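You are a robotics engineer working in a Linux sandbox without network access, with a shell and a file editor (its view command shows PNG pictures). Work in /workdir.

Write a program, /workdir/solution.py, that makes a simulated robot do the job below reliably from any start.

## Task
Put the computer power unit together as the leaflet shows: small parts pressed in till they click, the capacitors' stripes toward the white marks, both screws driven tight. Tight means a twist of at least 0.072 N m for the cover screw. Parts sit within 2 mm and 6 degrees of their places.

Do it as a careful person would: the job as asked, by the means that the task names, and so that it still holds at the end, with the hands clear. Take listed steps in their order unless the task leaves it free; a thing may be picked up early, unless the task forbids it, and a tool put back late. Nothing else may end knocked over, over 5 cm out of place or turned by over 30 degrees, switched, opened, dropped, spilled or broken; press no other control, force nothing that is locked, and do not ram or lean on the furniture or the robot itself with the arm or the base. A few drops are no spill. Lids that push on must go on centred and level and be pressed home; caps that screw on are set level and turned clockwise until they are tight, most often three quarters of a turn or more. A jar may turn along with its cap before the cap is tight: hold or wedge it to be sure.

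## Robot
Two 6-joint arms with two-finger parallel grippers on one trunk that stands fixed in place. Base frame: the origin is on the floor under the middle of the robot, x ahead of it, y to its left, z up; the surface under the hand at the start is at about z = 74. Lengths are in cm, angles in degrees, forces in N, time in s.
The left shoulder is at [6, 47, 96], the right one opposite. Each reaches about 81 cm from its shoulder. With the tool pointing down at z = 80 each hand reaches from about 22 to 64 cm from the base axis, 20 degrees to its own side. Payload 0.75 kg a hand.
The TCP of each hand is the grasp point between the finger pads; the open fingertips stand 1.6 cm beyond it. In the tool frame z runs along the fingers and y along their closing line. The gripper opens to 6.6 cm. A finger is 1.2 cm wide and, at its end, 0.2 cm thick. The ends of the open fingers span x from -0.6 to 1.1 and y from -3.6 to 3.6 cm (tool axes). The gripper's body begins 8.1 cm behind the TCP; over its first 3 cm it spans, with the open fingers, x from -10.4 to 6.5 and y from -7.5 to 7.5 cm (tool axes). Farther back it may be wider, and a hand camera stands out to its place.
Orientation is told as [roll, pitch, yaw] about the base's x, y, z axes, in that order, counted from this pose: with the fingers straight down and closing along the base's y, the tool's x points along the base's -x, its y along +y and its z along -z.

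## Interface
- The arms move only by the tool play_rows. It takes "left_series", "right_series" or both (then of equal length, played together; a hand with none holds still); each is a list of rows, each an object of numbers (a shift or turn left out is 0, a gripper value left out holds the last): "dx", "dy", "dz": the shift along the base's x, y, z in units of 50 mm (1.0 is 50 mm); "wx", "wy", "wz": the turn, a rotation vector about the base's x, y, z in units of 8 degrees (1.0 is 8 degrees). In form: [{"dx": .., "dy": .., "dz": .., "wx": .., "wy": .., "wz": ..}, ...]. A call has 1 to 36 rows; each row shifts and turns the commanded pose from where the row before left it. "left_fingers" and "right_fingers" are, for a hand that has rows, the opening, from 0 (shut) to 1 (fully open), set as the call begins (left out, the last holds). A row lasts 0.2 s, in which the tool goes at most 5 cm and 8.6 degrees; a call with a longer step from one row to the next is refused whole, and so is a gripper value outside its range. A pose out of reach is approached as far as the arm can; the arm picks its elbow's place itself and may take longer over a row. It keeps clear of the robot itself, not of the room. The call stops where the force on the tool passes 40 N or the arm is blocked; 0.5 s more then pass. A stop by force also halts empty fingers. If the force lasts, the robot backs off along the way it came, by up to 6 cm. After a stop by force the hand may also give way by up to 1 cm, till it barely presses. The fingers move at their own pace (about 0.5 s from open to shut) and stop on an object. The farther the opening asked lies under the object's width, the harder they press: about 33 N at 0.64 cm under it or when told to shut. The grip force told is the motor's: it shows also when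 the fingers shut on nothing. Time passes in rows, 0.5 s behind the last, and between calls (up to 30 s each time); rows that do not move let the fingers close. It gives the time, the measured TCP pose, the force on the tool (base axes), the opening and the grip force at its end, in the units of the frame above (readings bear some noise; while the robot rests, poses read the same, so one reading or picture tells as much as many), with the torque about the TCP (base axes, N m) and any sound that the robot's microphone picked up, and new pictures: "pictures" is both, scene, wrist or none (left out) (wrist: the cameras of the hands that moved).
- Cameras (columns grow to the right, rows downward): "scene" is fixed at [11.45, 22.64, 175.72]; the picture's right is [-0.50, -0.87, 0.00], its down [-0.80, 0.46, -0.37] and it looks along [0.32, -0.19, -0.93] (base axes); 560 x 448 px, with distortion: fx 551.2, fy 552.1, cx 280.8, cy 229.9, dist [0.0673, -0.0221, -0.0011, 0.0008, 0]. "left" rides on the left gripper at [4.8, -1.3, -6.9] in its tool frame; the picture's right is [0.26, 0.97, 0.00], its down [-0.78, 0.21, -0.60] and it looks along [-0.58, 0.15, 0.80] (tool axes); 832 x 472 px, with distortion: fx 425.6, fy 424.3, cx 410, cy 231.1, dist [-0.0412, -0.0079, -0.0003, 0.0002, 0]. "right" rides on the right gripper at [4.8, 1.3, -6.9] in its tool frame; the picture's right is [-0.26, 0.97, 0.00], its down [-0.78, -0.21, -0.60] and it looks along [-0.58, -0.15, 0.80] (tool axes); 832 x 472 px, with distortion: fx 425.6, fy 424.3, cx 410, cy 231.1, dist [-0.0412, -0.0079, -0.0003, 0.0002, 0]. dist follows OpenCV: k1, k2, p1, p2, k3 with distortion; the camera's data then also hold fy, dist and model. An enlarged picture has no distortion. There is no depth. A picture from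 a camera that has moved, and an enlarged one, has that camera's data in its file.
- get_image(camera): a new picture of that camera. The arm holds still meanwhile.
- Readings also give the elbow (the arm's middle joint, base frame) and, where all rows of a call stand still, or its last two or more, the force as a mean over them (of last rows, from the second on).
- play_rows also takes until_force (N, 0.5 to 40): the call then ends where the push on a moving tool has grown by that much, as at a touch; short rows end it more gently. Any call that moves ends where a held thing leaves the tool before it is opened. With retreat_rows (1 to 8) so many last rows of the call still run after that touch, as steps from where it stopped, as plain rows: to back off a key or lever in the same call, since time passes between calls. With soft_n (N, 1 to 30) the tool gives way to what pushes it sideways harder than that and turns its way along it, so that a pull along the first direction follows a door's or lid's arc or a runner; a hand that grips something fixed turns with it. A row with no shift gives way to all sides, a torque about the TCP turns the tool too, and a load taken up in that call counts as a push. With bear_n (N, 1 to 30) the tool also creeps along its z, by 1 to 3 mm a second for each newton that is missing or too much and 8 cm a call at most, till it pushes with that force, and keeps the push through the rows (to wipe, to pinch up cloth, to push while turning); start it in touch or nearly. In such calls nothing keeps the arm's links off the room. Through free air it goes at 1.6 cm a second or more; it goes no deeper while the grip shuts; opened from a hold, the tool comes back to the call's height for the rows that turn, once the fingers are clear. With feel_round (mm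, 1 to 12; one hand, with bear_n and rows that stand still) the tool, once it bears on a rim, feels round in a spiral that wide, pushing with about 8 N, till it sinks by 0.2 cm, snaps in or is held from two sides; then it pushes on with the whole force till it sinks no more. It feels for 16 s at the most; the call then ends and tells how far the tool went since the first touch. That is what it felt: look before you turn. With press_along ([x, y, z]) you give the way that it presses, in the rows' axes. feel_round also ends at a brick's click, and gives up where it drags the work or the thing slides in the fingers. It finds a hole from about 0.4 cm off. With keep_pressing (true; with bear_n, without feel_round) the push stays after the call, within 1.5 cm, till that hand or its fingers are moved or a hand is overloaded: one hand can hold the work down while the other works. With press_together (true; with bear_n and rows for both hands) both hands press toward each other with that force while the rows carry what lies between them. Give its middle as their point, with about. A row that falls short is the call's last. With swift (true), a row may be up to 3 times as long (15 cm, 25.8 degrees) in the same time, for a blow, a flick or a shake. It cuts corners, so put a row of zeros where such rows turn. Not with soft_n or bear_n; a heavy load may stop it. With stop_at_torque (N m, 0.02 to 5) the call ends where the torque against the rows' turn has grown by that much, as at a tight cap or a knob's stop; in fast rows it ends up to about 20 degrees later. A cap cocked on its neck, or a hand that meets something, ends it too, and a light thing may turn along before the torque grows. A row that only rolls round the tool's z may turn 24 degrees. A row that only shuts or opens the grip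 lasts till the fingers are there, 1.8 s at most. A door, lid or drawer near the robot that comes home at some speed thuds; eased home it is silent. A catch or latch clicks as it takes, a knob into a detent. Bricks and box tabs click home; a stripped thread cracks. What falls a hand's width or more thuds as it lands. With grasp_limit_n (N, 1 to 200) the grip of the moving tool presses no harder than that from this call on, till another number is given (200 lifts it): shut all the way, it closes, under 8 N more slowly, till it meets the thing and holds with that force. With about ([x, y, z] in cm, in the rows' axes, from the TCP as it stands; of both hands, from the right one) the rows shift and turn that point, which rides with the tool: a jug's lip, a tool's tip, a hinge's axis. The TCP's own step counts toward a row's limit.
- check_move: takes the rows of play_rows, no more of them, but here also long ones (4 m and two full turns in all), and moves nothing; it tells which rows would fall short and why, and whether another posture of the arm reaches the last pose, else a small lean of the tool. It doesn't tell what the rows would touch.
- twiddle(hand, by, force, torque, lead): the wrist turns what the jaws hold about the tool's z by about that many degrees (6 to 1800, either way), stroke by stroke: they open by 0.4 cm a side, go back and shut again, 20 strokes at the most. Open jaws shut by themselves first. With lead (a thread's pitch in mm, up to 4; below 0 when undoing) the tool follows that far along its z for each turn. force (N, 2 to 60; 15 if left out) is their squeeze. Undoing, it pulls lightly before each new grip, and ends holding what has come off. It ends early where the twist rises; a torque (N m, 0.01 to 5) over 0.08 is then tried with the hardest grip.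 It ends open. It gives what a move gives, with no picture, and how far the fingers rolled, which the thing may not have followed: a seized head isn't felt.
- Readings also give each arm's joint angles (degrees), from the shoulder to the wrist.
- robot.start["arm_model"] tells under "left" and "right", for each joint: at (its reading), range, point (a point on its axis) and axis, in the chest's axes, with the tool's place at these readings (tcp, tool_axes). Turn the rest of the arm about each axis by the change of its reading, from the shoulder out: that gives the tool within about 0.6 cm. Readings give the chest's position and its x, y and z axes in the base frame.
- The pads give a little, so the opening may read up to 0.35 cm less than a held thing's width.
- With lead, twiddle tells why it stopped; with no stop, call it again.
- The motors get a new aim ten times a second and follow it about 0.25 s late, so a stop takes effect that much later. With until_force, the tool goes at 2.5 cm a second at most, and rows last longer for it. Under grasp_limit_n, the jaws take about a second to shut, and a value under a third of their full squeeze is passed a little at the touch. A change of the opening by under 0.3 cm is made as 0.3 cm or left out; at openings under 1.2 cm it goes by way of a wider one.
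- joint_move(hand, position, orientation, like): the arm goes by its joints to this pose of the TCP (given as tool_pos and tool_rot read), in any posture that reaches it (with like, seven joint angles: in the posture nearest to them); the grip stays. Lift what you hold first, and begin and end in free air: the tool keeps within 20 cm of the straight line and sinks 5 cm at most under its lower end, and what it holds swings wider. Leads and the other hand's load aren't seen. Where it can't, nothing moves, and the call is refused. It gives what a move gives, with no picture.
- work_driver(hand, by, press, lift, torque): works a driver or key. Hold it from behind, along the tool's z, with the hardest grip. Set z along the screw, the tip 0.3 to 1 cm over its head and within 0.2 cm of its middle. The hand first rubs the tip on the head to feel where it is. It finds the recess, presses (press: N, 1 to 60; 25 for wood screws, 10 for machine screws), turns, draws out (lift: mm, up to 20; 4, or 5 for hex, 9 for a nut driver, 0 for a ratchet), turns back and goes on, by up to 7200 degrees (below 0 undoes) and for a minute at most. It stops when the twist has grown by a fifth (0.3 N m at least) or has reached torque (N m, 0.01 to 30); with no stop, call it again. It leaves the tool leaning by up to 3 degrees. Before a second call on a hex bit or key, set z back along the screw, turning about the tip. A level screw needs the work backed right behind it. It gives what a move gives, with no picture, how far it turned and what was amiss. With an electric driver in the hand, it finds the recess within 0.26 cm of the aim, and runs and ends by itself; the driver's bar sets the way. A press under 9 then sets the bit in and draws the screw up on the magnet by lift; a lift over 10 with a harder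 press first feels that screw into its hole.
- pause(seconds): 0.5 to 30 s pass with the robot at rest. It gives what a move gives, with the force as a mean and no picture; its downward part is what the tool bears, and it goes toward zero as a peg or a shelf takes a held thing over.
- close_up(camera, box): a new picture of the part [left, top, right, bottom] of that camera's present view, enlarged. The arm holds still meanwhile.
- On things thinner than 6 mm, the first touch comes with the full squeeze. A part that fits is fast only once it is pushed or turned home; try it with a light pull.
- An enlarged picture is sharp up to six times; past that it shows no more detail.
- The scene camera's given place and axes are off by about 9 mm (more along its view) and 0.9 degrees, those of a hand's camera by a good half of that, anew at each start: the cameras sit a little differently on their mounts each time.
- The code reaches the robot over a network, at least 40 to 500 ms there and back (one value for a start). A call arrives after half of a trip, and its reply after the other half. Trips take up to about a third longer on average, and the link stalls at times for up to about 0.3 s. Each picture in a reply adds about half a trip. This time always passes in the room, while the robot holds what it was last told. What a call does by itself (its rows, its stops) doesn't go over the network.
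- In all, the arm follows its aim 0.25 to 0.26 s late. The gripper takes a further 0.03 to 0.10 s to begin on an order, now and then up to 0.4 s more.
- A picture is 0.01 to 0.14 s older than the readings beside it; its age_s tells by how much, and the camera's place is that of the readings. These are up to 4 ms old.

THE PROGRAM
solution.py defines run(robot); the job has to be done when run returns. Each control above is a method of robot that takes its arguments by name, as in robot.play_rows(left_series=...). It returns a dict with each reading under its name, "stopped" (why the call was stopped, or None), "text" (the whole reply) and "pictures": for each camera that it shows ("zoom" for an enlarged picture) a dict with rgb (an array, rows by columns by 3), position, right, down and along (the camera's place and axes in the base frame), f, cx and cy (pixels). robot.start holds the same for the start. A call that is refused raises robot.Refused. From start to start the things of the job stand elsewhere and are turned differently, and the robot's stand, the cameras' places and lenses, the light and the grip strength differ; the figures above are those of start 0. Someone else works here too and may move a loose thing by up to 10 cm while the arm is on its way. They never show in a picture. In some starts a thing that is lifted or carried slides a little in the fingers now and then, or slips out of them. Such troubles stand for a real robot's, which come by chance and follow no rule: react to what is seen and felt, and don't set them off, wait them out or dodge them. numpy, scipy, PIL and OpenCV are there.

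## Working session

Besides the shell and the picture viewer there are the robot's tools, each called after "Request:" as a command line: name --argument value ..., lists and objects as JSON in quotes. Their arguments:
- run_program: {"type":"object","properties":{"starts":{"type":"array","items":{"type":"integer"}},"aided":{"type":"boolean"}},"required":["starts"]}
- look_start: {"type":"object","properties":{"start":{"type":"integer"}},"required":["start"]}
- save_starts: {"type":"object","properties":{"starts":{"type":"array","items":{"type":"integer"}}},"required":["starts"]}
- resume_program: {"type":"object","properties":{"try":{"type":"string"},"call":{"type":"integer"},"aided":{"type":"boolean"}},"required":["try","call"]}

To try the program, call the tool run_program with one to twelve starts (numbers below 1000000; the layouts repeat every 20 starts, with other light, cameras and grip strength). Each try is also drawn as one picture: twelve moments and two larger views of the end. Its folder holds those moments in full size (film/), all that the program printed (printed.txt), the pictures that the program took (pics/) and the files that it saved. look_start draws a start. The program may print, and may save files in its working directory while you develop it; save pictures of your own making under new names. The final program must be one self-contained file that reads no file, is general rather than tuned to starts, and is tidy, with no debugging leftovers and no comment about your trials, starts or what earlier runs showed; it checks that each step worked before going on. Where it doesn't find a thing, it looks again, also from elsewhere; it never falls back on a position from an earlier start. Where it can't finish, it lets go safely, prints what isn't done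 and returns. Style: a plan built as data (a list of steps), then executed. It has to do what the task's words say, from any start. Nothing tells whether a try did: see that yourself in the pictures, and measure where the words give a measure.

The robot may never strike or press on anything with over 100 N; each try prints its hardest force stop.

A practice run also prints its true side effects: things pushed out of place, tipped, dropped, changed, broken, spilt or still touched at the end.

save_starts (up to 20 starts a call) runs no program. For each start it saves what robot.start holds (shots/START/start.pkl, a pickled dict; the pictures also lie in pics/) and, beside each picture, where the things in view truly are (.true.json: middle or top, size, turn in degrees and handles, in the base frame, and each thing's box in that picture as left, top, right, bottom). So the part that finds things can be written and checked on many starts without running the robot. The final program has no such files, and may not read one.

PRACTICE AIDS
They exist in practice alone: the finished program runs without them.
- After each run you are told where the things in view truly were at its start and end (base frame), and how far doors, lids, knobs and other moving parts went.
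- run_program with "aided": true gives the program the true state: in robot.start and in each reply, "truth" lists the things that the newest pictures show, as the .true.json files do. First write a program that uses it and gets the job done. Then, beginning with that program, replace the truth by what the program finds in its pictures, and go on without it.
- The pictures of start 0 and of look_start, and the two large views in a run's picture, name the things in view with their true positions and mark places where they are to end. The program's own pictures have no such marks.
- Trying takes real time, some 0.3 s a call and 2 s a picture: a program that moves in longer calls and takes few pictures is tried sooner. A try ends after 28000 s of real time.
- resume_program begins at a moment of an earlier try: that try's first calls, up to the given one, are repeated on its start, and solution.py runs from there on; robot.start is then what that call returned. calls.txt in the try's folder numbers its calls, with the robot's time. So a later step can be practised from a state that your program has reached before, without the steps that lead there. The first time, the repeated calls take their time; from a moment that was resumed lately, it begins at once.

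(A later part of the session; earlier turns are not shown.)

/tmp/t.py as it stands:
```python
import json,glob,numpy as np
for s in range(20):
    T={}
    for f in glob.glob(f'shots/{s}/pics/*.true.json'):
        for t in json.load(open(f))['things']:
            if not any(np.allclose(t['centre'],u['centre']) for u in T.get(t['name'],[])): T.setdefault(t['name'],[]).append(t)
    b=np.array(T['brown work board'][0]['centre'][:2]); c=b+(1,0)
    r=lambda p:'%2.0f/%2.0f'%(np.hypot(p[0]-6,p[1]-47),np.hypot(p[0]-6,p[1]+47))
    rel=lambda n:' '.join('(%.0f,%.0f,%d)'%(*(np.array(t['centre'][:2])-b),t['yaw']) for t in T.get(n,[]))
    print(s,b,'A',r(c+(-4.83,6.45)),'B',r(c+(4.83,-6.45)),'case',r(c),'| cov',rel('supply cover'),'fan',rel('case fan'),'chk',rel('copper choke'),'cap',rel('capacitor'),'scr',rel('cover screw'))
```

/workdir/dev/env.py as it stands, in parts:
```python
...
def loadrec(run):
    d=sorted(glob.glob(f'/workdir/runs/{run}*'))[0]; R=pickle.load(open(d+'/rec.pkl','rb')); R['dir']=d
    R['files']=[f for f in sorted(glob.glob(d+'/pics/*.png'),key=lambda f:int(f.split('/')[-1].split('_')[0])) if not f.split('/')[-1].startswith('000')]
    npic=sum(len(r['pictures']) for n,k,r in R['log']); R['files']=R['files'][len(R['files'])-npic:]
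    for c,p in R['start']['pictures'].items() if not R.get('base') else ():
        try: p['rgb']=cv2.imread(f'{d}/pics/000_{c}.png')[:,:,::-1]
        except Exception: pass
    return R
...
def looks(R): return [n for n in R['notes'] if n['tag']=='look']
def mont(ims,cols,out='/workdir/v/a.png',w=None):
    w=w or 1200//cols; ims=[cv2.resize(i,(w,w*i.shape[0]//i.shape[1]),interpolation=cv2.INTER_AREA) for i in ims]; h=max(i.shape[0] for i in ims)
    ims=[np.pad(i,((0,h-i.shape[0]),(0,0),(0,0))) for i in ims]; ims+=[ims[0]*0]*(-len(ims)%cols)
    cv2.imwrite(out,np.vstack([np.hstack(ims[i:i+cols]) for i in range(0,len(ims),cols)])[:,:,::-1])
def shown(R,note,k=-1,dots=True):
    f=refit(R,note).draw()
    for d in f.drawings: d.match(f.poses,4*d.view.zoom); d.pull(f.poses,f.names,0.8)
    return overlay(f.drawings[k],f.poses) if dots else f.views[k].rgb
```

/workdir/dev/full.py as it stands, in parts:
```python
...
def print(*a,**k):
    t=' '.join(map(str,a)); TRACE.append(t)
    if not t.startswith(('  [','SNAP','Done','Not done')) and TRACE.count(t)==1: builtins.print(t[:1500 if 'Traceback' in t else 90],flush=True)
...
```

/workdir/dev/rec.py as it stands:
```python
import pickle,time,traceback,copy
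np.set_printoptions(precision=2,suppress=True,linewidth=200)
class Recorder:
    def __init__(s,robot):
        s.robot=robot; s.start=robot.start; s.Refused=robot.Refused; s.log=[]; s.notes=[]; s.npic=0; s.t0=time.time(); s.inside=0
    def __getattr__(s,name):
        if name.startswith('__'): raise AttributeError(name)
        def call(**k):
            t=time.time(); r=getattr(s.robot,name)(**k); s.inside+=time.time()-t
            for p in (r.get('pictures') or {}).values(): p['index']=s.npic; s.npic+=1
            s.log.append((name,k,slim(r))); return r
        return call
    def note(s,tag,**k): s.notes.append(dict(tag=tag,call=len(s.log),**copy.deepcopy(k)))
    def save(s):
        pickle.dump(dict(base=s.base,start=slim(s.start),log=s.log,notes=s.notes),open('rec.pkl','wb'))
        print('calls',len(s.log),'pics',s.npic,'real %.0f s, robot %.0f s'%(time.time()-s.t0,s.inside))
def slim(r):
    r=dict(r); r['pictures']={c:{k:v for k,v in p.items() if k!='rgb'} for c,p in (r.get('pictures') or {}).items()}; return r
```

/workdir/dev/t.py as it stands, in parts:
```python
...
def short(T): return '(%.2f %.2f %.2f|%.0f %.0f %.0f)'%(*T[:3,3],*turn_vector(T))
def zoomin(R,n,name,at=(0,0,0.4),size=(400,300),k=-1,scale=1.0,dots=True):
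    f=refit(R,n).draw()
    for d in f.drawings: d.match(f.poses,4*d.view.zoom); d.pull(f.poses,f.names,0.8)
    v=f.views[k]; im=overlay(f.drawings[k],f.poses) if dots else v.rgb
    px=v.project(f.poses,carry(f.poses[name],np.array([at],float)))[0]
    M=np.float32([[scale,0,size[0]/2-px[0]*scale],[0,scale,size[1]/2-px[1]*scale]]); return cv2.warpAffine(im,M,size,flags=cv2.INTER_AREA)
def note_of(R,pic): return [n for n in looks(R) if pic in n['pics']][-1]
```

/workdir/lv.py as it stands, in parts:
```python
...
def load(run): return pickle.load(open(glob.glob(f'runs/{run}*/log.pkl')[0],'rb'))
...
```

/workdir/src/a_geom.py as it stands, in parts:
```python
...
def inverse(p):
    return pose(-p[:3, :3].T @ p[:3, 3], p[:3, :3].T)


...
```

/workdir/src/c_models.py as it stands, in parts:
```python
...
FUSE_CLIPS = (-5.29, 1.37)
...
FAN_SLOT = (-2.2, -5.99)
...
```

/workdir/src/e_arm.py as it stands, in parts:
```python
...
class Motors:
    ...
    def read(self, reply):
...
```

View /workdir/v/a.png

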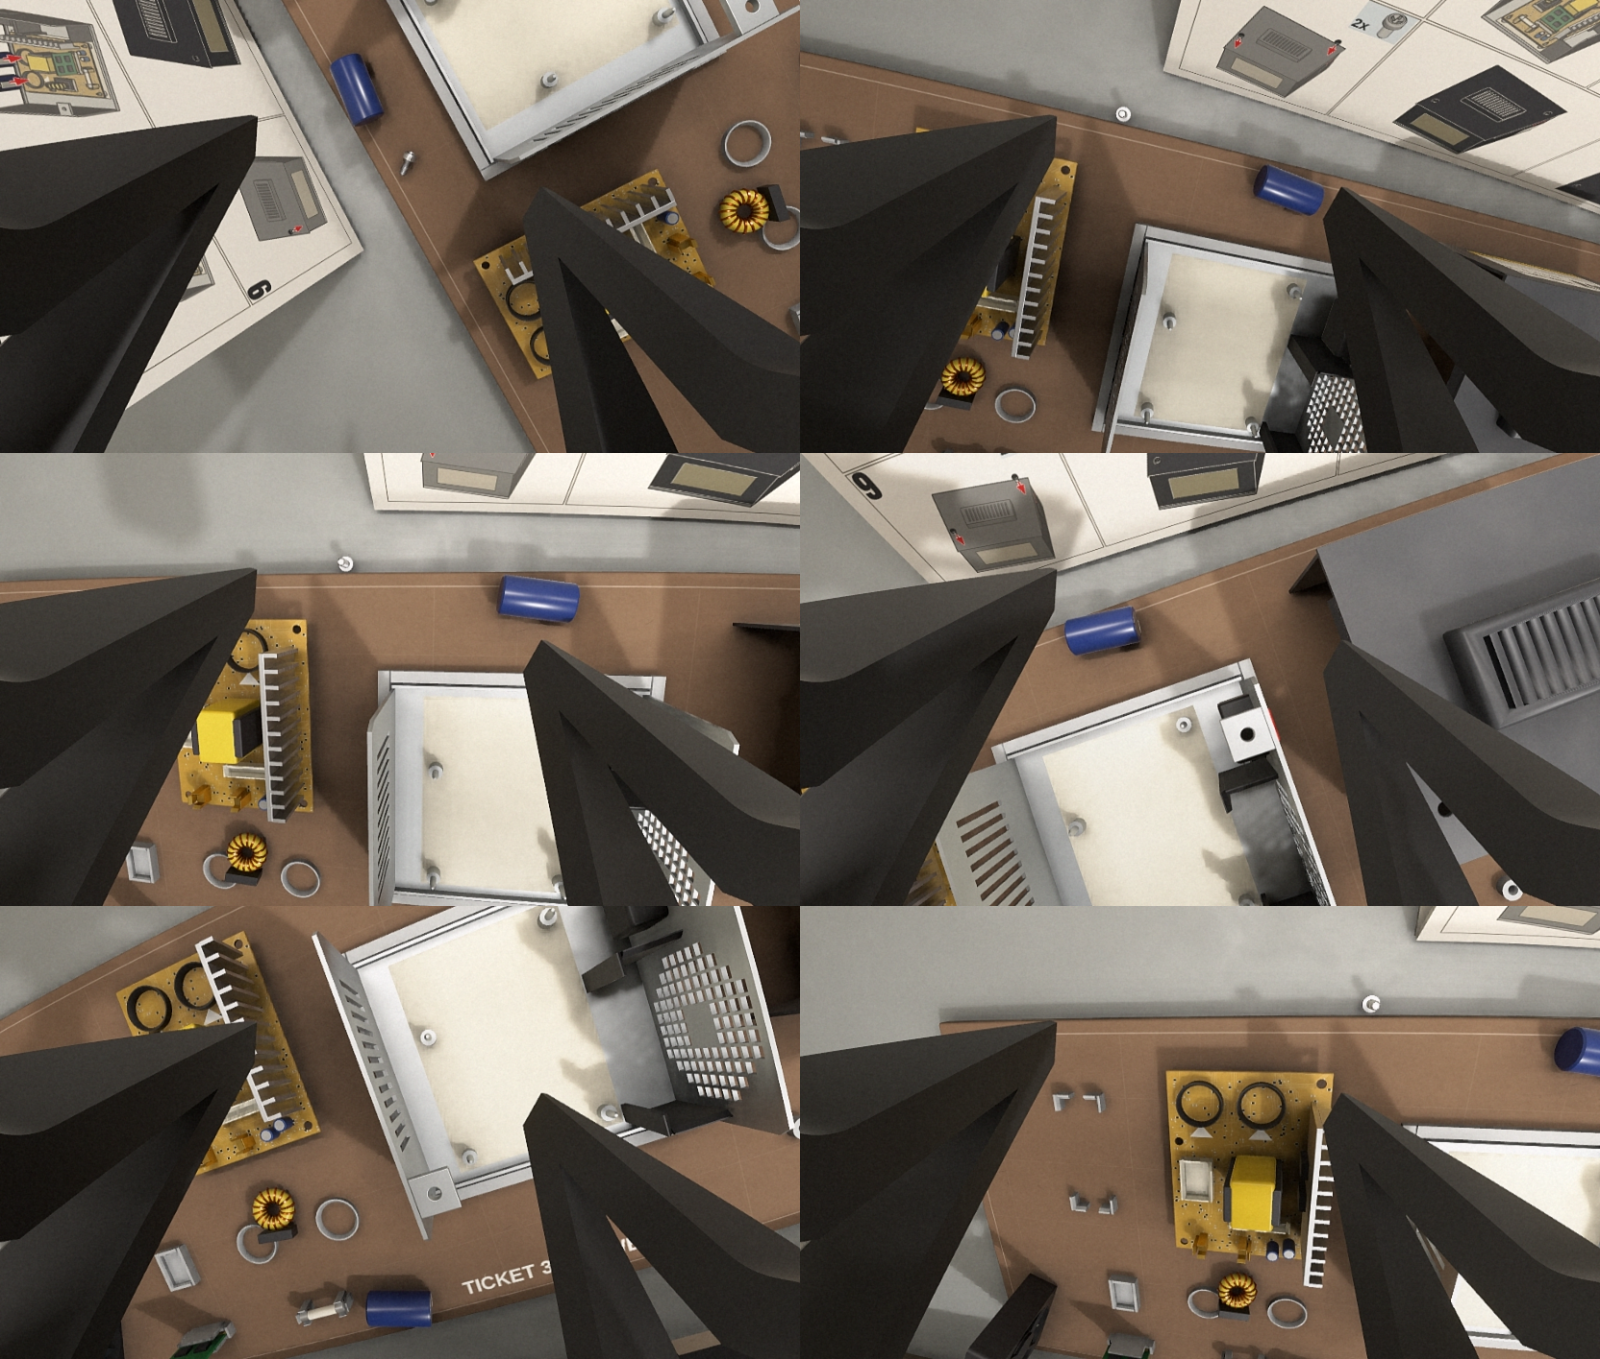

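```bash
cd /workdir; awk '/Done: press in the second cap/{f=1} f' runs/039_start31/trace.txt | grep -v "trim left\|turned\|travel" | grep -v "look .. reg [0-9./]* pic" | awk '/Done: put on the cover/{g=1} /Done: run the second/{g=0} !g' | cut -c1-200 | grep -A70 "picked fan" | tail -75
```

```text
  [509 t922] picked fan opening 2.42
  [512 t929] look lwz reg 0.79/1335 fan 0.74/232 (-2.16 -5.22 10.70|0 1 0) pic 158
  [515 t934] look lz reg 0.82/653 fan 0.69/164 (-2.19 -5.39 8.79|0 0 1) pic 159
  [521 t943] look lz reg 0.83/688 fan 0.63/139 (-2.08 -5.83 5.43|0 -0 1) pic 160
  [534 t968] lower left [-0.01 -0.    0.15  0.1  -0.27  0.29] F [ 2.5 -4.3  2.4]
  [535 t968] look lz reg 0.79/707 fan 0.66/151 (-2.16 -5.98 1.49|-0 0 -0) pic 161
  [540 t976] look lwz reg 0.77/1666 fan 0.87/201 (-2.09 -6.00 0.43|0 1 -0) pic 163
  [544 t984] lower left [ 0.05  0.06 -0.18  0.16  0.24  0.94] F [-0.1 -1.5  2.6]
  [549 t991] pressed clicks 5
  [553 t996] look lwz reg 0.76/1688 fan 0.77/197 (-2.07 -6.01 0.47|-0 1 -0) pic 165
  [553 t996] sits_right True (-2.07 -6.01 0.47|-0 1 -0)
SNAP s8 call 553
Done: slide in the fan.
  [613 t1089] spotted screw 2 (-2.11 -28.23 0.22|80 2 2)
SNAP s9 call 613
Done: have the screws within reach still.
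  [618 t1094] PLAN cover right lean 30>30 w4.2 final True to (1.05 0.02 0.75|0 -0 -0) cpu 0
  [622 t1106] look rwz reg 0.85/240 cover 0.85/1584 (4.00 -19.46 0.01|0 1 0) pic 197
  [626 t1114] look rz reg 0.86/102 cover 0.85/876 (3.99 -19.45 -0.00|0 1 0) pic 198
  [631 t1123] look rz reg 0.91/51 cover 0.81/897 (3.49 -19.72 2.32|-0 1 -0) pic 199
  [631 t1123] picked cover opening 4.16
  [635 t1129] look rwz reg 0.00/0 cover 0.80/1786 (0.33 0.14 10.59|0 0 -0) pic 201
  [640 t1137] look rz reg 0.00/0 cover 0.81/871 (-0.09 -0.03 9.01|0 -0 0) pic 202
  [655 t1164] look rz reg 0.90/94 cover 0.82/926 (-0.02 -0.10 1.91|0 1 0) pic 203
  [660 t1174] lower left [-0.01 -0.04 -0.34 -0.64 -0.45 -0.14] F [ -7.5 -10.3   0.1]
  [661 t1174] look rz reg 0.89/103 cover 0.82/895 (-0.05 0.05 1.05|1 1 0) pic 204
  [664 t1178] pressed clicks 0
  [668 t1182] look rwz reg 0.85/1782 cover 0.85/1603 (-0.01 0.03 0.80|0 0 0) pic 206
  [668 t1182] sits_right True (-0.01 0.03 0.80|0 0 0)
SNAP s10 call 668
Done: run the second screw down.
  [1109 t2336] look rwz reg 0.83/1144 driver 0.85/273 (-9.82 -31.08 0.05|-1 -2 0) pic 286
  [1112 t2342] look rwz reg 0.91/102 driver 0.72/355 (-9.74 -31.19 0.03|-2 -2 1) pic 288
  [1114 t2346] look rz reg 0.90/74 driver 0.76/185 (-9.71 -31.22 -0.00|-2 -2 1) pic 289
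  [1121 t2358] look rz reg 0.91/61 driver 0.66/208 (-9.91 -31.48 2.85|-2 -2 1) pic 290
  [1121 t2358] picked driver opening 3.22
  [1121 t2358] stroke Stroke(cost=np.float64(7.276380353220997), first=np.int64(100), span=70)
  [1137 t2382] twists from 100 F 0.0 [ 0.2   0.16  0.17 -0.03  0.16  0.06  0.01  0.07  0.08  0.12  0.1   0.1   0.16  0.14]
  [1142 t2391] look lwz reg 0.80/1536 driver 0.82/199 (-4.65 6.76 10.50|0 -0 -55) pic 292
  [1146 t2400] look lwz reg 0.81/1625 driver 0.86/175 (-4.61 6.76 10.43|1 0 -55) pic 294
  [1150 t2406] look lz reg 0.82/786 driver 0.90/79 (-4.90 6.52 9.28|-1 0 -55) pic 295
  [1159 t2419] look lz reg 0.83/790 driver 0.89/81 (-4.85 6.33 9.04|-1 0 -55) pic 296
  [1160 t2422] lower left [-0.01 -0.49 -0.27  0.21 -1.08  0.14] F [5.8 9.6 4.3]
  [1162 t2423] look lz reg 0.83/816 driver 0.82/81 (-4.85 6.53 8.75|-2 0 -55) pic 297
  [1165 t2426] look lz reg 0.83/826 driver 0.91/76 (-4.81 6.41 8.71|-1 -1 -54) pic 298
  [1165 t2426] seated [ 0.05 -0.01 -0.19]
  [1180 t2450] twists from 100 F 10 [0.1  0.08 0.12 0.08 0.09 0.08 0.06 0.1  0.09 0.07 0.22 0.2  0.24 0.25]
  [1182 t2453] STROKE (False, np.int64(70))
  [1188 t2472] look lwz reg 0.83/997 driver 0.89/168 (-10.06 -31.33 8.99|-1 -1 -0) pic 300
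  [1192 t2479] look lwz reg 0.84/589 driver 0.89/173 (-10.14 -31.35 8.99|-1 -1 -0) pic 302
  [1194 t2484] lower left [-0.09 -0.09 -0.02  0.71 -0.57 -0.41] F [-3.4 -1.3  0.7]
  [1196 t2485] look lz reg 0.85/383 driver 0.90/83 (-9.99 -30.90 6.70|-1 1 0) pic 303
  [1199 t2499] lower left [ 0.02  0.12 -0.15 -0.01 -0.46 -0.2 ] F [-3.2 -0.8  4. ]
  [1206 t2512] look rwz reg 0.84/1077 driver 0.85/270 (-10.02 -31.05 0.07|-0 2 0) pic 305
  [1210 t2524] look rwz reg 0.00/0 driver 0.82/377 (-9.99 -30.99 -0.00|-1 2 1) pic 307
  [1212 t2528] look rz reg 0.00/0 driver 0.81/184 (-10.00 -31.02 -0.00|-1 2 1) pic 308
  [1216 t2536] look rz reg 0.00/0 driver 0.75/204 (-10.06 -31.43 2.70|-2 2 1) pic 309
  [1216 t2536] picked driver opening 3.24
  [1216 t2536] stroke Stroke(cost=np.float64(7.22432802398499), first=np.int64(100), span=70)
  [1233 t2566] twists from 100 F 0.0 [0.17 0.2  0.14 0.12 0.05 0.05 0.03 0.09 0.1  0.11 0.11 0.17 0.13 0.03]
  [1238 t2574] look lwz reg 0.80/1562 driver 0.83/193 (-4.74 6.37 10.47|-0 1 156) pic 311
  [1242 t2583] look lwz reg 0.81/1607 driver 0.87/169 (-4.67 6.33 10.39|-0 1 156) pic 313
  [1253 t2600] look lz reg 0.83/791 driver 0.91/82 (-4.87 6.40 9.13|1 2 155) pic 314
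  [1255 t2602] look lz reg 0.83/808 driver 0.91/83 (-4.87 6.39 9.11|1 2 155) pic 315
  [1256 t2604] lower left [ 0.01 -0.14 -0.21  0.96 -0.81 -0.29] F [1.9 3.5 2.5]
  [1258 t2606] look lz reg 0.83/801 driver 0.90/82 (-4.84 6.45 8.68|1 2 155) pic 316
  [1261 t2609] look lz reg 0.83/811 driver 0.91/81 (-4.77 6.39 8.57|-0 2 156) pic 317
  [1261 t2609] seated [ 0.08 -0.03 -0.31]
  [1271 t2626] twists from 100 F 10 [0.11 0.25 0.25 0.29 0.28 0.27 0.32 0.33 0.41]
  [1273 t2630] STROKE (np.True_, np.int64(45))
SNAP s15 call 1273
```

```bash
cd /workdir; awk '/SNAP s15/{f=1} f' runs/039_start31/trace.txt | grep -v "trim left\|turned" | grep -v "look .. reg [0-9./]* pic" | cut -c1-170 | head -90;
```

```text
SNAP s15 call 1273
Done: drive the first screw tight.
  [1273 t2630] stroke Stroke(cost=np.float64(5.136212755508624), first=np.int64(105), span=110)
  [1274 t2634] travel right (5.85 -6.31 27.35|-108 81 55) q [ 39  40  51  56  67 -73] cpu 0.1
  [1296 t2659] twists from 105 F 0.0 [0.15 0.17 0.15 0.16 0.12 0.19 0.19 0.1  0.11 0.05 0.05 0.09 0.11 0.1  0.11 0.12 0.12 0.11 0.15 0.17 0.12 0.  ]
  [1301 t2671] look lwz reg 0.83/1601 driver 0.84/186 (4.96 -6.22 10.44|-1 -0 161) pic 319
  [1305 t2677] look lwz reg 0.86/1177 driver 0.88/159 (5.06 -6.24 10.38|-1 -1 161) pic 321
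  [1317 t2696] look lz reg 0.88/619 driver 0.91/78 (5.05 -6.47 9.38|1 0 160) pic 322
  [1327 t2710] look lz reg 0.88/629 driver 0.92/80 (4.78 -6.40 9.13|2 0 160) pic 323
  [1328 t2713] lower left [-0.04 -0.05 -0.24 -0.21 -0.76 -0.47] F [-14.5 -11.   -0.8]
  [1330 t2714] look lz reg 0.88/617 driver 0.91/78 (4.81 -6.43 8.71|1 1 161) pic 324
  [1333 t2717] look lz reg 0.87/650 driver 0.91/80 (4.94 -6.51 8.60|1 0 161) pic 325
  [1333 t2717] seated [ 0.18 -0.08 -0.32]
  [1341 t2732] twists from 105 F 10 [0.22 0.24 0.3  0.37 0.37 0.38 0.47]
  [1343 t2736] STROKE (True, np.int64(35))
SNAP s16 call 1343
Done: drive the second screw tight.
  [1345 t2745] travel right (-9.04 -30.72 26.79|59 114 -31) q [ 71  15  94 -39 105 133] cpu 0.1
  [1349 t2752] look lwz reg 0.82/488 driver 0.20/107 (-8.46 -31.53 11.18|-4 -4 0) pic 327
  [1353 t2759] look lwz reg 0.85/519 driver 0.09/140 (-8.55 -31.51 11.18|-4 -3 0) pic 329
  [1357 t2769] lower left [ 0.18 -0.06 -0.05  1.13 -0.62 -0.03] F [-0.6  2.3  1.2]
  [1359 t2770] look lz reg 0.84/424 driver 0.09/82 (-10.22 -30.84 6.92|-1 1 -0) pic 330
  [1362 t2786] lower left [ 0.09  0.17  0.08  0.35 -0.4  -0.09] F [-0.8 -2.1  1.6]
SNAP s17 call 1365
Done: put the driver back.
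calls 1366 pics 331 real 3482 s, robot 3061 s
```

```bash
cd /workdir; export OMP_NUM_THREADS=1 OPENBLAS_NUM_THREADS=1; rm -f v/a.png; tail -3 runs/039_start31/calls.txt | cut -c1-200; ls runs/039_start31/pics | grep -v "png$" | grep true | head -3; for s in 23 24 25 26 27 29 30 31; do echo $s $(grep -A12 "picked fan" runs/039_start$s/trace.txt | grep -c xx) $(awk '/Done: press in the second cap/{f=1} /Done: slide in the fan/{f=0} f' runs/039_start$s/trace.txt | grep "lower left\|sits_right" | tail -2 | cut -c14-70); done; cat > /tmp/a.py <<'E'
exec(open('/workdir/dev/t.py').read())
R=loadrec('039_start31')
ims=[shown(R,note_of(R,327),0),shown(R,note_of(R,327)),shown(R,note_of(R,165),0),shown(R,note_of(R,165)),shown(R,note_of(R,319),0),shown(R,note_of(R,321),0)]
mont(ims,2,w=800)
E
python3 /tmp/a.py
```

```text
1364 2790.3 s play_rows
1365 2793.8 s play_rows
1366 2801.4 s play_rows
23 0 lower left [ 0.02 -0.07 -0.14 0.26 0.31 -0.71] F [-3.3 sits_right True (-2.18 -5.96 0.23|0 -0 0)
24 0 lower left [ 0.14 0.05 -0.17 0.14 -0.25 -0.06] F [ -8. sits_right True (-2.24 -5.87 0.18|0 -0 0)
25 0 lower left [ 0.05 0.08 0.04 0.56 -0.53 -0.14] F [-15. sits_right True (-2.06 -6.01 0.41|-0 1 0)
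26 0 lower left [ 0.01 0.08 -0.14 0.79 -0.07 -0.29] F [-2.8 sits_right True (-2.21 -5.94 0.23|1 -0 -0)
27 0 lower left [ 0.02 0.03 -0.06 0.75 0.2 -1. ] F [-1.5 sits_right True (-2.32 -6.00 0.33|0 -1 -0)
29 0 lower left [ 0.01 -0.06 0.21 0.23 -0.45 -0.79] F [-3.1 sits_right True (-2.01 -6.00 0.51|-0 1 -0)
30 0 lower left [ 0.04 -0.01 -0.1 0.24 -0.1 -0.32] F [-4. sits_right True (-2.22 -6.06 0.28|-0 -0 -0)
31 0 lower left [ 0.05 0.06 -0.18 0.16 0.24 0.94] F [-0.1 sits_right True (-2.07 -6.01 0.47|-0 1 -0)
```

View /workdir/v/a.png

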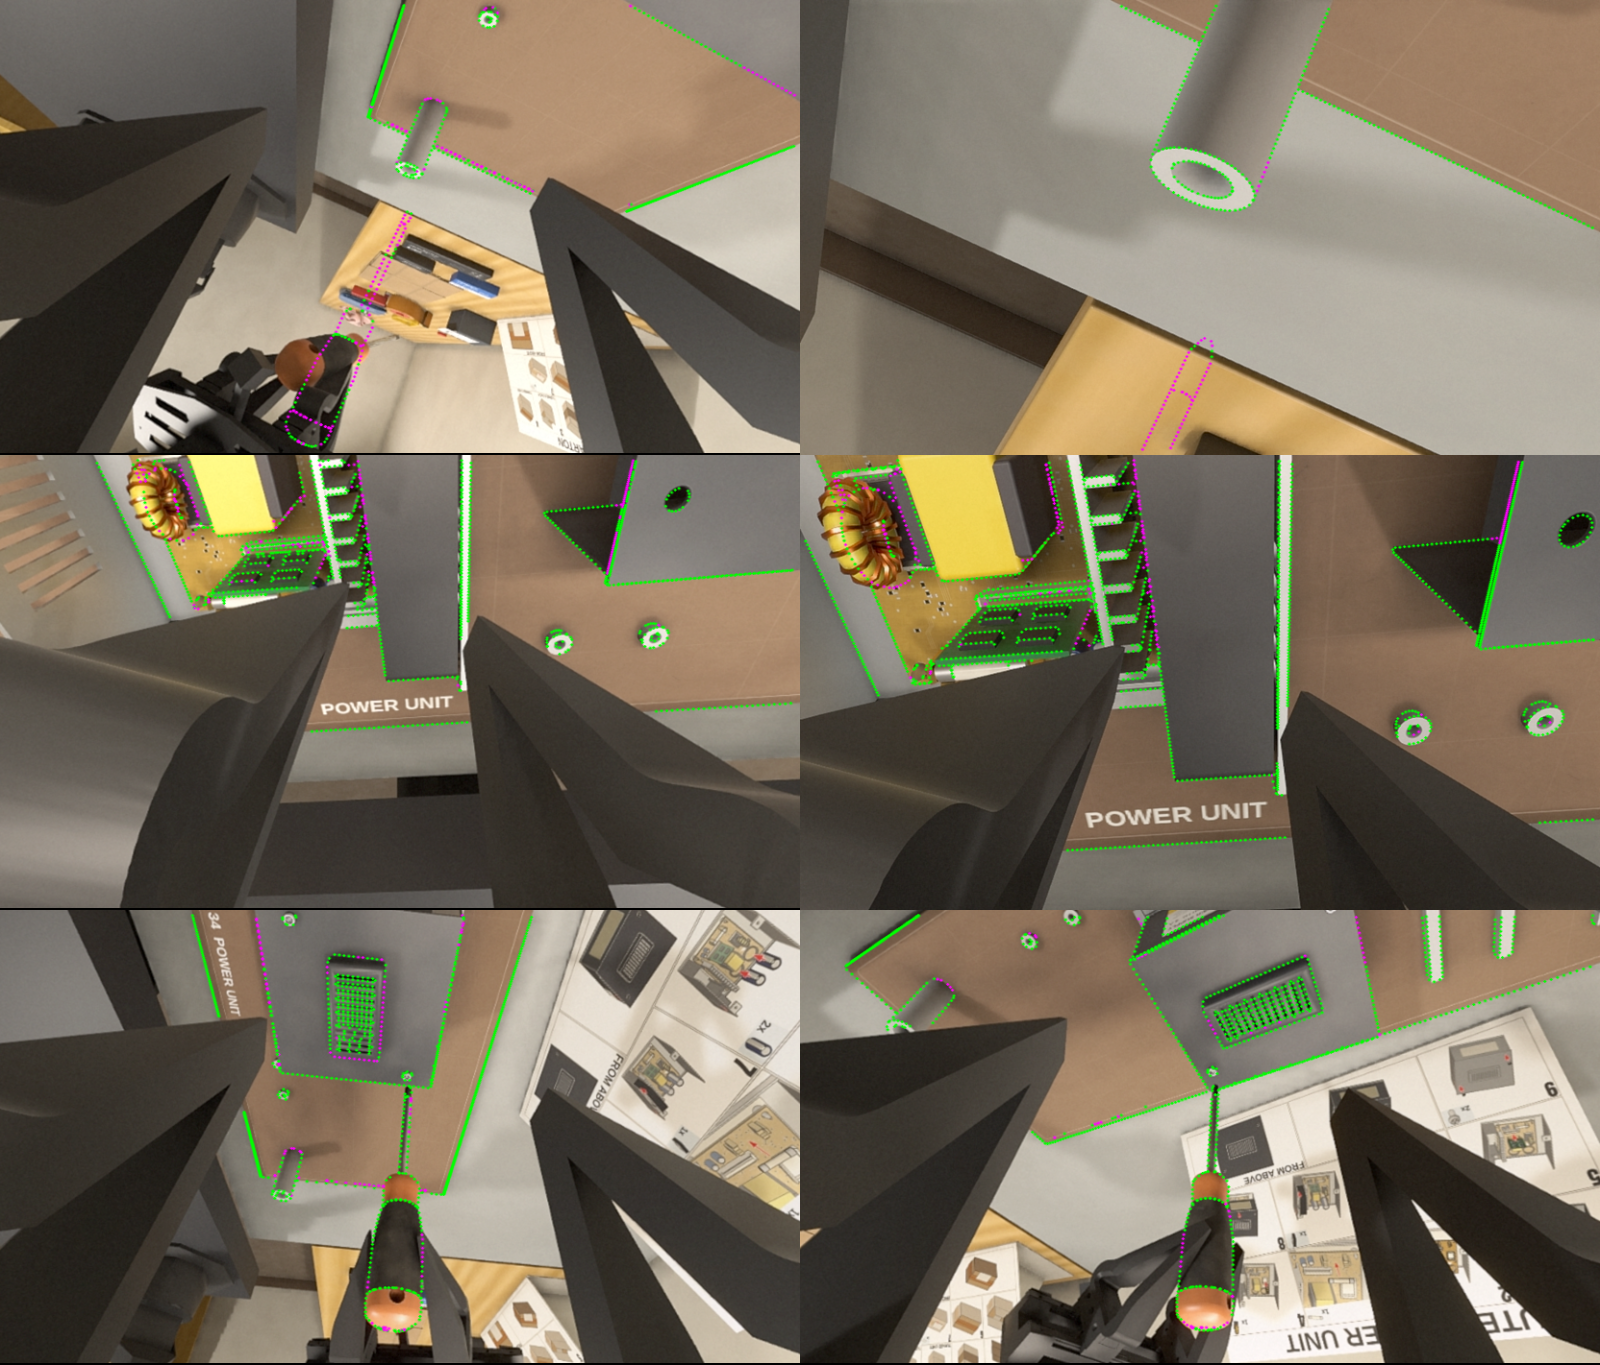

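```bash
cd /workdir; export OMP_NUM_THREADS=1 OPENBLAS_NUM_THREADS=1; rm -f v/a.png; cat > /tmp/a.py <<'E'
exec(open('/workdir/dev/t.py').read())
ims=[]
for s in (23,25,27,29,30,31):
    R=loadrec('039_start%d'%s); L=[n for n in looks(R) if n['parents'].get('fan')=='case' and n['parents'].get('cover')=='world' and n['support']['fan'][1]>60]
    n=L[-1]; P=n['poses']
    print(s,len(L),'fan',short(inverse(P['case'])@P['fan']),'case',short(P['case']),'board',short(inverse(P['case'])@P['board']))
    n=looks(R)[-1]; P=n['poses']; print('    end case',short(P['case']),'cover',short(inverse(P['case'])@P['cover']))
    if s==31:
        for n in L:
            P=n['poses']; cam=(P[n['side']]@n['mount'])[:3,3]
            print(n['pics'],np.round(cam,0),np.round(n['support']['fan'],2),short(inverse(P['case'])@P['fan'])) if n['support']['fan'][1]>150 else 0
    if s==31:
        for n in L[3::5][:6]: ims.append(zoomin(R,n,'fan',(0,0,4),(520,400),k=0,scale=1.5))
mont(ims,3,w=520)
print(FAN_SLOT,FUSE_CLIPS)
E
python3 /tmp/a.py
```

```text
23 2 fan (-2.18 -5.96 0.23|0 -0 0) case (1.01 -0.03 0.04|0 0 -0) board (-0.02 0.64 1.12|0 -1 0)
    end case (1.04 -0.19 -0.03|0 -0 0) cover (0.02 0.05 0.75|-1 -1 -0)
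25 2 fan (-2.06 -6.01 0.41|-0 1 0) case (0.93 0.06 -0.03|-0 0 -0) board (-0.10 0.59 1.11|0 0 -0)
    end case (1.05 -0.03 0.05|-0 0 -0) cover (-0.03 -0.02 0.75|1 0 -180)
27 2 fan (-2.32 -6.00 0.33|0 -1 -0) case (0.96 0.06 0.03|-0 -0 -0) board (-0.08 0.68 1.10|0 -0 0)
    end case (1.02 0.01 0.02|0 -0 0) cover (-0.03 -0.02 0.75|0 -0 -180)
29 2 fan (-2.01 -6.00 0.51|-0 1 -0) case (1.00 0.05 0.01|-0 0 -0) board (-0.01 0.69 1.11|0 1 -0)
    end case (1.08 -0.06 0.04|-0 -0 -0) cover (0.03 0.05 0.72|0 -1 0)
30 2 fan (-2.22 -6.06 0.28|-0 -0 -0) case (0.98 -0.01 0.02|0 -0 0) board (-0.08 0.69 1.12|-0 0 -0)
    end case (1.08 -0.03 0.09|0 -0 0) cover (-0.00 0.06 0.71|0 -0 -0)
31 3 fan (-2.17 -5.97 0.39|0 0 -0) case (1.04 -0.02 0.06|0 -0 -0) board (0.03 0.62 1.07|-0 0 0)
    end case (1.05 -0.04 0.04|0 -0 0) cover (-0.03 -0.02 0.76|0 -0 0)
[162, 163] [ 3. -6. 19.] [  0.87 201.2 ] (-2.09 -6.00 0.43|0 1 -0)
[164, 165] [ 4. -6. 20.] [  0.77 197.8 ] (-2.07 -6.01 0.47|-0 1 -0)Traceback (most recent call last):
  File "/tmp/a.py", line 14, in <module>
    mont(ims,3,w=520)
    ~~~~^^^^^^^^^^^^^
  File "<string>", line 28, in mont
ValueError: max() iterable argument is empty
```

View /workdir/v/a.png

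```text
The path /workdir/v/a.png does not exist. Please provide a valid path.
```

```bash
cd /workdir; python3 - <<'E'
import json,glob
for s in range(20):
    T={}
    for f in glob.glob(f'shots/{s}/pics/*.true.json'):
        d=json.load(open(f)); d=d if isinstance(d,list) else d.get('things',d.get('truth'))
        for t in d: T[t['name']]=t
    if s==0: print(list(T), T[list(T)[0]])
    print(s,[(k[:6],(T[k].get('centre') or T[k].get('top'))[2]) for k in sorted(T) if any(w in k for w in ('case','supply','work'))])
E
```

```text
['supply board', 'case fan', 'supply cover', 'ceramic fuse', 'copper choke', 'control card', 'capacitor', 'cover screw', 'cross screwdriver', 'steel supply case', 'brown work board', 'power unit leaflet'] {'name': 'supply board', 'centre': [48.5, 22.6, 78.6], 'size': [9.3, 12.4, 4.4], 'yaw': -90.0, 'tilt': 0, 'foot_top_z': [76.4, 80.8], 'box': [361, 147, 483, 270]}
0 [('brown ', 78.3), ('case f', 79.2), ('steel ', 79.3), ('supply', 78.6), ('supply', 79.8)]
1 [('brown ', 78.3), ('case f', 79.2), ('steel ', 79.3), ('supply', 78.6), ('supply', 79.8)]
2 [('brown ', 78.3), ('case f', 79.2), ('steel ', 79.3), ('supply', 78.6), ('supply', 79.8)]
3 [('brown ', 78.3), ('case f', 79.2), ('steel ', 79.3), ('supply', 78.6), ('supply', 79.8)]
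4 [('brown ', 78.3), ('case f', 79.2), ('steel ', 79.3), ('supply', 78.6), ('supply', 79.8)]
5 [('brown ', 78.3), ('case f', 79.2), ('steel ', 79.3), ('supply', 78.6), ('supply', 79.8)]
6 [('brown ', 78.3), ('case f', 79.2), ('steel ', 79.3), ('supply', 78.6), ('supply', 79.8)]
7 [('brown ', 78.3), ('case f', 79.2), ('steel ', 79.3), ('supply', 78.6), ('supply', 79.8)]
8 [('brown ', 78.3), ('case f', 79.2), ('steel ', 79.3), ('supply', 78.6), ('supply', 79.8)]
9 [('brown ', 78.3), ('case f', 79.2), ('steel ', 79.3), ('supply', 78.6), ('supply', 79.8)]
10 [('brown ', 78.3), ('case f', 79.2), ('steel ', 79.3), ('supply', 78.6), ('supply', 79.8)]
11 [('brown ', 78.3), ('case f', 79.2), ('steel ', 79.3), ('supply', 78.6), ('supply', 79.8)]
12 [('brown ', 78.3), ('case f', 79.2), ('steel ', 79.3), ('supply', 78.6), ('supply', 79.8)]
13 [('brown ', 78.3), ('case f', 79.2), ('steel ', 79.3), ('supply', 78.6), ('supply', 79.8)]
14 [('brown ', 78.3), ('case f', 79.2), ('steel ', 79.3), ('supply', 78.6), ('supply', 79.8)]
15 [('brown ', 78.3), ('case f', 79.2), ('steel ', 79.3), ('supply', 78.6), ('supply', 79.8)]
16 [('brown ', 78.3), ('case f', 79.2), ('steel ', 79.3), ('supply', 78.6), ('supply', 79.8)]
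17 [('brown ', 78.3), ('case f', 79.2), ('steel ', 79.3), ('supply', 78.6), ('supply', 79.8)]
18 [('brown ', 78.3), ('case f', 79.2), ('steel ', 79.3), ('supply', 78.6), ('supply', 79.8)]
19 [('brown ', 78.3), ('case f', 79.2), ('steel ', 79.3), ('supply', 78.6), ('supply', 79.8)]
```

```bash
cd /workdir; export OMP_NUM_THREADS=1 OPENBLAS_NUM_THREADS=1; rm -f v/a.png; cat > /tmp/a.py <<'E'
exec(open('/workdir/dev/t.py').read())
ims=[]
print(FAN_SLOT,FUSE_CLIPS)
R=loadrec('039_start31'); L=[n for n in looks(R) if n['parents'].get('fan')=='case' and n['parents'].get('cover')=='world']
L.sort(key=lambda n:-n['support']['fan'][1])
for n in L[2:8]:
    P=n['poses']; cam=(P[n['side']]@n['mount'])[:3,3]
    print(n['pics'],np.round(cam,0),np.round(n['support']['fan'],2),short(inverse(P['case'])@P['fan']))
    ims.append(zoomin(R,n,'fan',(0,0,3),(520,400),k=0,scale=2,dots=False))
mont(ims,3,w=520)
E
python3 /tmp/a.py; awk '/Done: press in the second cap/{f=1} /Done: slide in the fan/{f=0} f' runs/039_start31/trace.txt | tail -22 | cut -c1-120
```

```text
(-2.2, -5.99) (-5.29, 1.37)
[180] [ 1. -8. 25.] [ 0.89 68.6 ] (-2.17 -5.97 0.39|0 0 -0)
[176] [-8.  5. 25.] [ 0.4  53.55] (-2.18 -5.98 0.39|0 1 -0)
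[184] [12. -8. 25.] [ 0.91 27.65] (-2.16 -5.97 0.39|0 0 -0)
[171] [ 2.  5. 25.] [ 0.42 21.35] (-2.12 -5.98 0.41|0 1 -0)
[185] [-10.  -8.  25.] [ 0.81 21.3 ] (-2.17 -5.96 0.40|0 0 -0)
[195] [  2. -17.  36.] [ 0.92 11.6 ] (-2.18 -5.96 0.38|0 0 -0)
  [506 t918] trim left [ 0.08 -0.   -0.03  0.22 -0.88 -0.24]
  [509 t922] look lz reg 0.80/97 fan 0.90/159 (13.07 29.45 2.39|1 -0 93) pic 156
  [509 t922] picked fan opening 2.42
  [510 t929] travel left (-1.41 -5.30 19.38|-179 -0 1) q [  53   36   59    1   89 -127] cpu 0.2
  [512 t929] look lwz reg 0.79/1335 fan 0.74/232 (-2.16 -5.22 10.70|0 1 0) pic 158
  [514 t934] trim left [ 0.04 -0.08  0.16 -0.14 -0.06 -0.61]
  [515 t934] look lz reg 0.82/653 fan 0.69/164 (-2.19 -5.39 8.79|0 0 1) pic 159
  [518 t939] trim left [ 0.04  0.01  0.24  0.05 -0.21  0.21]
  [520 t943] trim left [-0.07 -0.06  0.09  0.13  0.01 -0.76]
  [521 t943] look lz reg 0.83/688 fan 0.63/139 (-2.08 -5.83 5.43|0 -0 1) pic 160
  [531 t960] trim left [-0.05  0.02 -0.12  0.31  0.46 -0.34]
  [533 t966] trim left [ 0.02 -0.03  0.04  0.12 -0.18 -0.23]
  [534 t968] lower left [-0.01 -0.    0.15  0.1  -0.27  0.29] F [ 2.5 -4.3  2.4]
  [535 t968] look lz reg 0.79/707 fan 0.66/151 (-2.16 -5.98 1.49|-0 0 -0) pic 161
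  [538 t976] travel left (-1.53 -6.06 12.10|177 -31 0) q [  53   39   68    1   76 -147] cpu 0.1
  [540 t976] look lwz reg 0.77/1666 fan 0.87/201 (-2.09 -6.00 0.43|0 1 -0) pic 163
  [543 t982] trim left [-0.07 -0.05 -0.13  0.06  0.68 -0.46]
  [544 t984] lower left [ 0.05  0.06 -0.18  0.16  0.24  0.94] F [-0.1 -1.5  2.6]
  [549 t991] pressed clicks 5
  [553 t996] look lwz reg 0.76/1688 fan 0.77/197 (-2.07 -6.01 0.47|-0 1 -0) pic 165
  [553 t996] sits_right True (-2.07 -6.01 0.47|-0 1 -0)
SNAP s8 call 553
```

View /workdir/v/a.png

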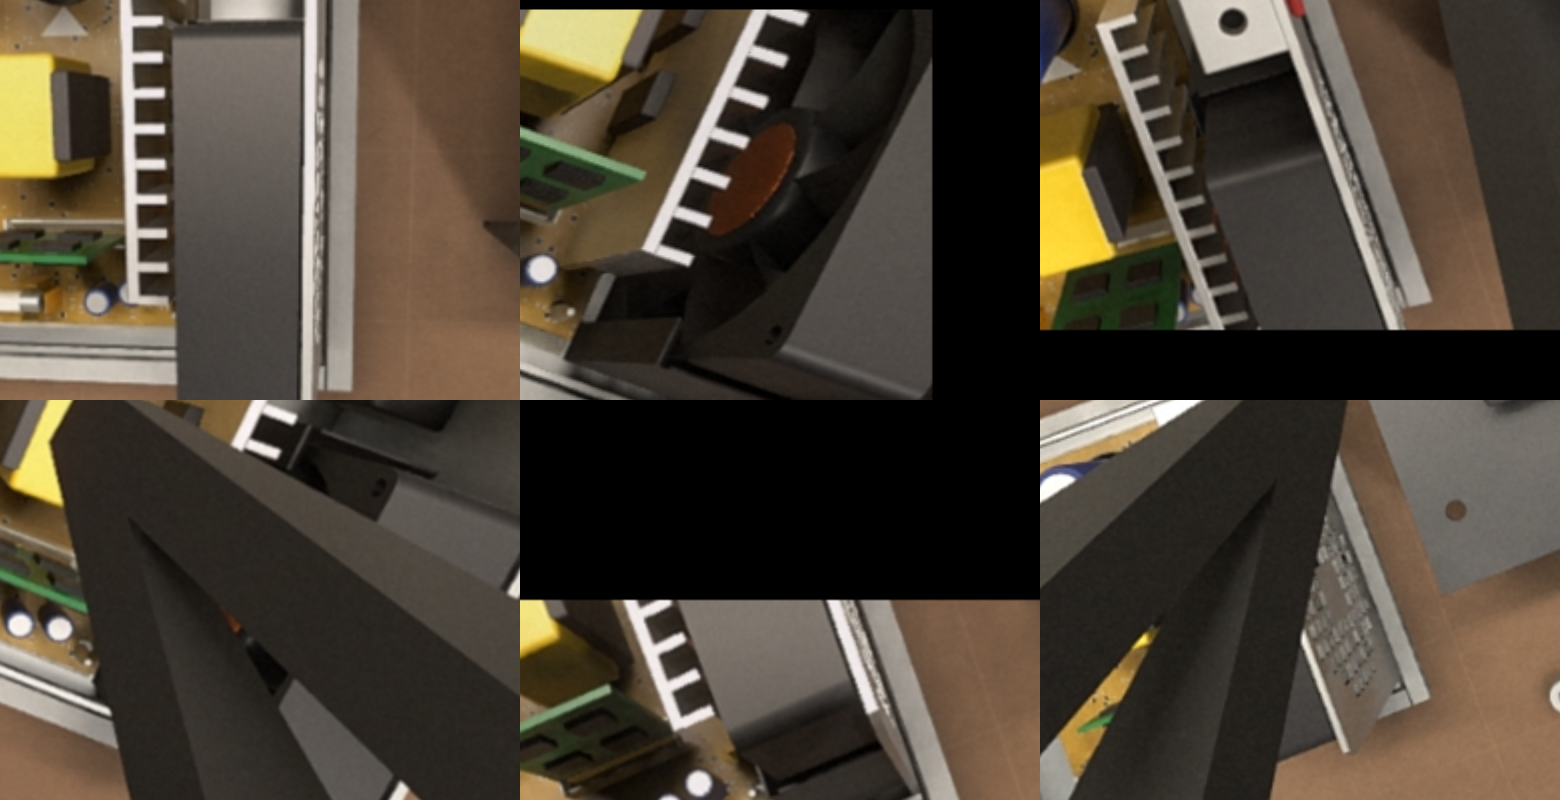

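```bash
cd /workdir; for s in 23 24 25 26 27 29 30 31; do echo $s $(awk '/Done: press in the second cap/{f=1} /Done: slide in the fan/{f=0} f' runs/039_start$s/trace.txt | grep -A100 "picked fan" | grep "lower left\|pressed\|heard" | tail -3| sed 's/.*\] lower left/L/; s/ F \[.*//; s/.*\] pressed/P/' | cut -c1-30) cover $(awk '/Done: slide in the fan/{f=1} /Done: put on the cover/{f=0} f' runs/039_start$s/trace.txt | grep -A2 "lower left" | tail -3 | sed 's/.*\] lower left/L/; s/ F \[.*//; s/.*\] pressed/P/; s/.*cover//' | cut -c1-32); done; python3 - <<'E'
import pickle,numpy as np
for s in (31,30,23):
    R=pickle.load(open(f'/workdir/runs/039_start{s}/rec.pkl','rb'))
    c=[n['call'] for n in R['notes'] if n['tag']=='snap' and n['name']=='s8'][0]
    for n,k,r in R['log'][c-11:c-3]:
        if n=='play_rows':
            sd='left' if 'left_series' in k else 'right'; print(s,r[sd+'_tool_pos'],r.get(sd+'_mean force',r[sd+'_force']))
E
sed -n 136,145p src/c_models.py
```

```text
23 L [-0.07 -0.07 0.06 -0.54 -0. L [ 0.02 -0.07 -0.14 0.26 0. P clicks 0 cover L [ 0.02 -0.05 -0.06 -0.17 0.07 0.76/1012 (-0.00 0.11 0.84|0 -0 P clicks 0
24 L [ 0.04 -0.08 0.05 -0.51 -0. L [ 0.14 0.05 -0.17 0.14 -0. P clicks 0 cover L [-0.01 -0.09 -0.11 -0.86 -0.66 0.82/924 (0.01 0.10 0.84|1 1 0) P clicks 0
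25 L [-0.09 -0.01 0.03 -0.19 -0. L [ 0.05 0.08 0.04 0.56 -0. P clicks 0 cover L [ 0.01 -0.15 -0.51 -0.77 -0.1 0.83/922 (-0.03 0.06 1.19|-0 1 P clicks 0
26 L [ 0.07 -0.04 0.19 -0.46 -0. L [ 0.01 0.08 -0.14 0.79 -0. P clicks 1 cover L [-0.01 -0.14 -0.17 0.14 -0.14 0.74/948 (0.02 0.12 0.92|-0 0 0 P clicks 1
27 L [-0.06 -0.08 -0.09 -0.07 -1. L [ 0.02 0.03 -0.06 0.75 0. P clicks 0 cover L [ 0.01 -0.08 -0.12 -0.36 -0.29 0.64/992 (0.02 0.15 0.93|-0 1 - P clicks 0
29 L [ 0.08 0.12 -0.03 0.03 -0. L [ 0.01 -0.06 0.21 0.23 -0. P clicks 0 cover L [-0. -0.07 -0.15 -0.21 -0.12 0.78/920 (0.02 0.11 0.88|0 0 0) P clicks 0
30 L [ 0.04 -0.04 0.07 -0.06 -0. L [ 0.04 -0.01 -0.1 0.24 -0. P clicks 0 cover L [-0.11 -0.1 -0.18 -0.19 0.11 0.83/907 (0.03 0.17 0.87|0 -0 0 P clicks 0
31 L [-0.01 -0. 0.15 0.1 -0. L [ 0.05 0.06 -0.18 0.16 0. P clicks 5 cover L [-0.01 -0.04 -0.34 -0.64 -0.45 0.82/895 (-0.05 0.05 1.05|1 1 0 P clicks 0
31 [36.62, 5.66, 85.92] [2.0, -4.6, 2.2]
31 [36.52, 5.56, 85.38] [-0.1, -1.5, 2.6]
31 [36.48, 5.67, 85.04] [0.61, -1.6, 5.89]
31 [36.49, 5.68, 85.05] [0.48, -1.75, 11.27]
31 [36.49, 5.7, 85.05] [1.08, -1.44, 14.05]
31 [36.5, 5.7, 85.06] [-4.39, 5.25, 18.49]
31 [36.47, 5.7, 85.05] [-2.6, 2.1, 0.2]
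31 [36.48, 5.81, 88.04] [-0.3, -1.7, -5.3]
30 [41.01, -0.37, 85.34] [14.2, 19.7, -1.4]
30 [40.95, -0.36, 85.12] [-4.0, -8.1, 0.7]
30 [40.93, -0.39, 85.11] [-7.33, -10.83, 4.81]
30 [40.93, -0.38, 85.1] [0.29, -0.61, 11.56]
30 [40.93, -0.38, 85.09] [4.66, 5.18, 16.47]
30 [40.92, -0.38, 85.09] [5.04, 5.82, 20.86]
30 [40.85, -0.46, 85.11] [2.4, 3.2, 3.1]
30 [40.86, -0.38, 88.25] [4.3, 6.9, -4.2]
23 [41.11, -5.32, 85.48] [-9.1, -10.2, 0.0]
23 [41.01, -5.31, 85.27] [-3.3, -4.5, 1.7]
23 [41.01, -5.32, 85.27] [-5.19, -7.53, 7.16]
23 [41.0, -5.26, 85.25] [-3.06, -5.01, 12.16]
23 [41.01, -5.24, 85.24] [-0.73, -2.73, 17.46]
23 [41.01, -5.24, 85.23] [-3.33, -5.22, 21.27]
23 [41.02, -5.2, 85.26] [3.7, 2.1, 5.0]
23 [40.8, -5.51, 87.88] [0.9, -0.3, -4.8]
    stripe = [radius * way + z * Z for way in arc for radius, z in ((1.110, 0.3), (1.110, 4.030), (0.76, 0.3), (0.76, 4.030))]
    return lathe(profile, 'blue', sides=32) + dot(0, 0, 4.01, 0.79, 'silver') + hull(stripe, 'grey')


def fan_solids():
    outline = [(sx * (3.61 + 0.38 * np.cos(a)), y, 4.02 + sz * (3.61 + 0.38 * np.sin(a)))
               for sx in (-1, 1) for sz in (-1, 1) for a in np.linspace(0, np.pi / 2, 5) for y in (-1.26, 1.26)]
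    return hull(outline, 'black') + placed(dot(0, 0, 1.31, 1.26, 'orange'), (0, 0, 4.09), -90 * X)
```

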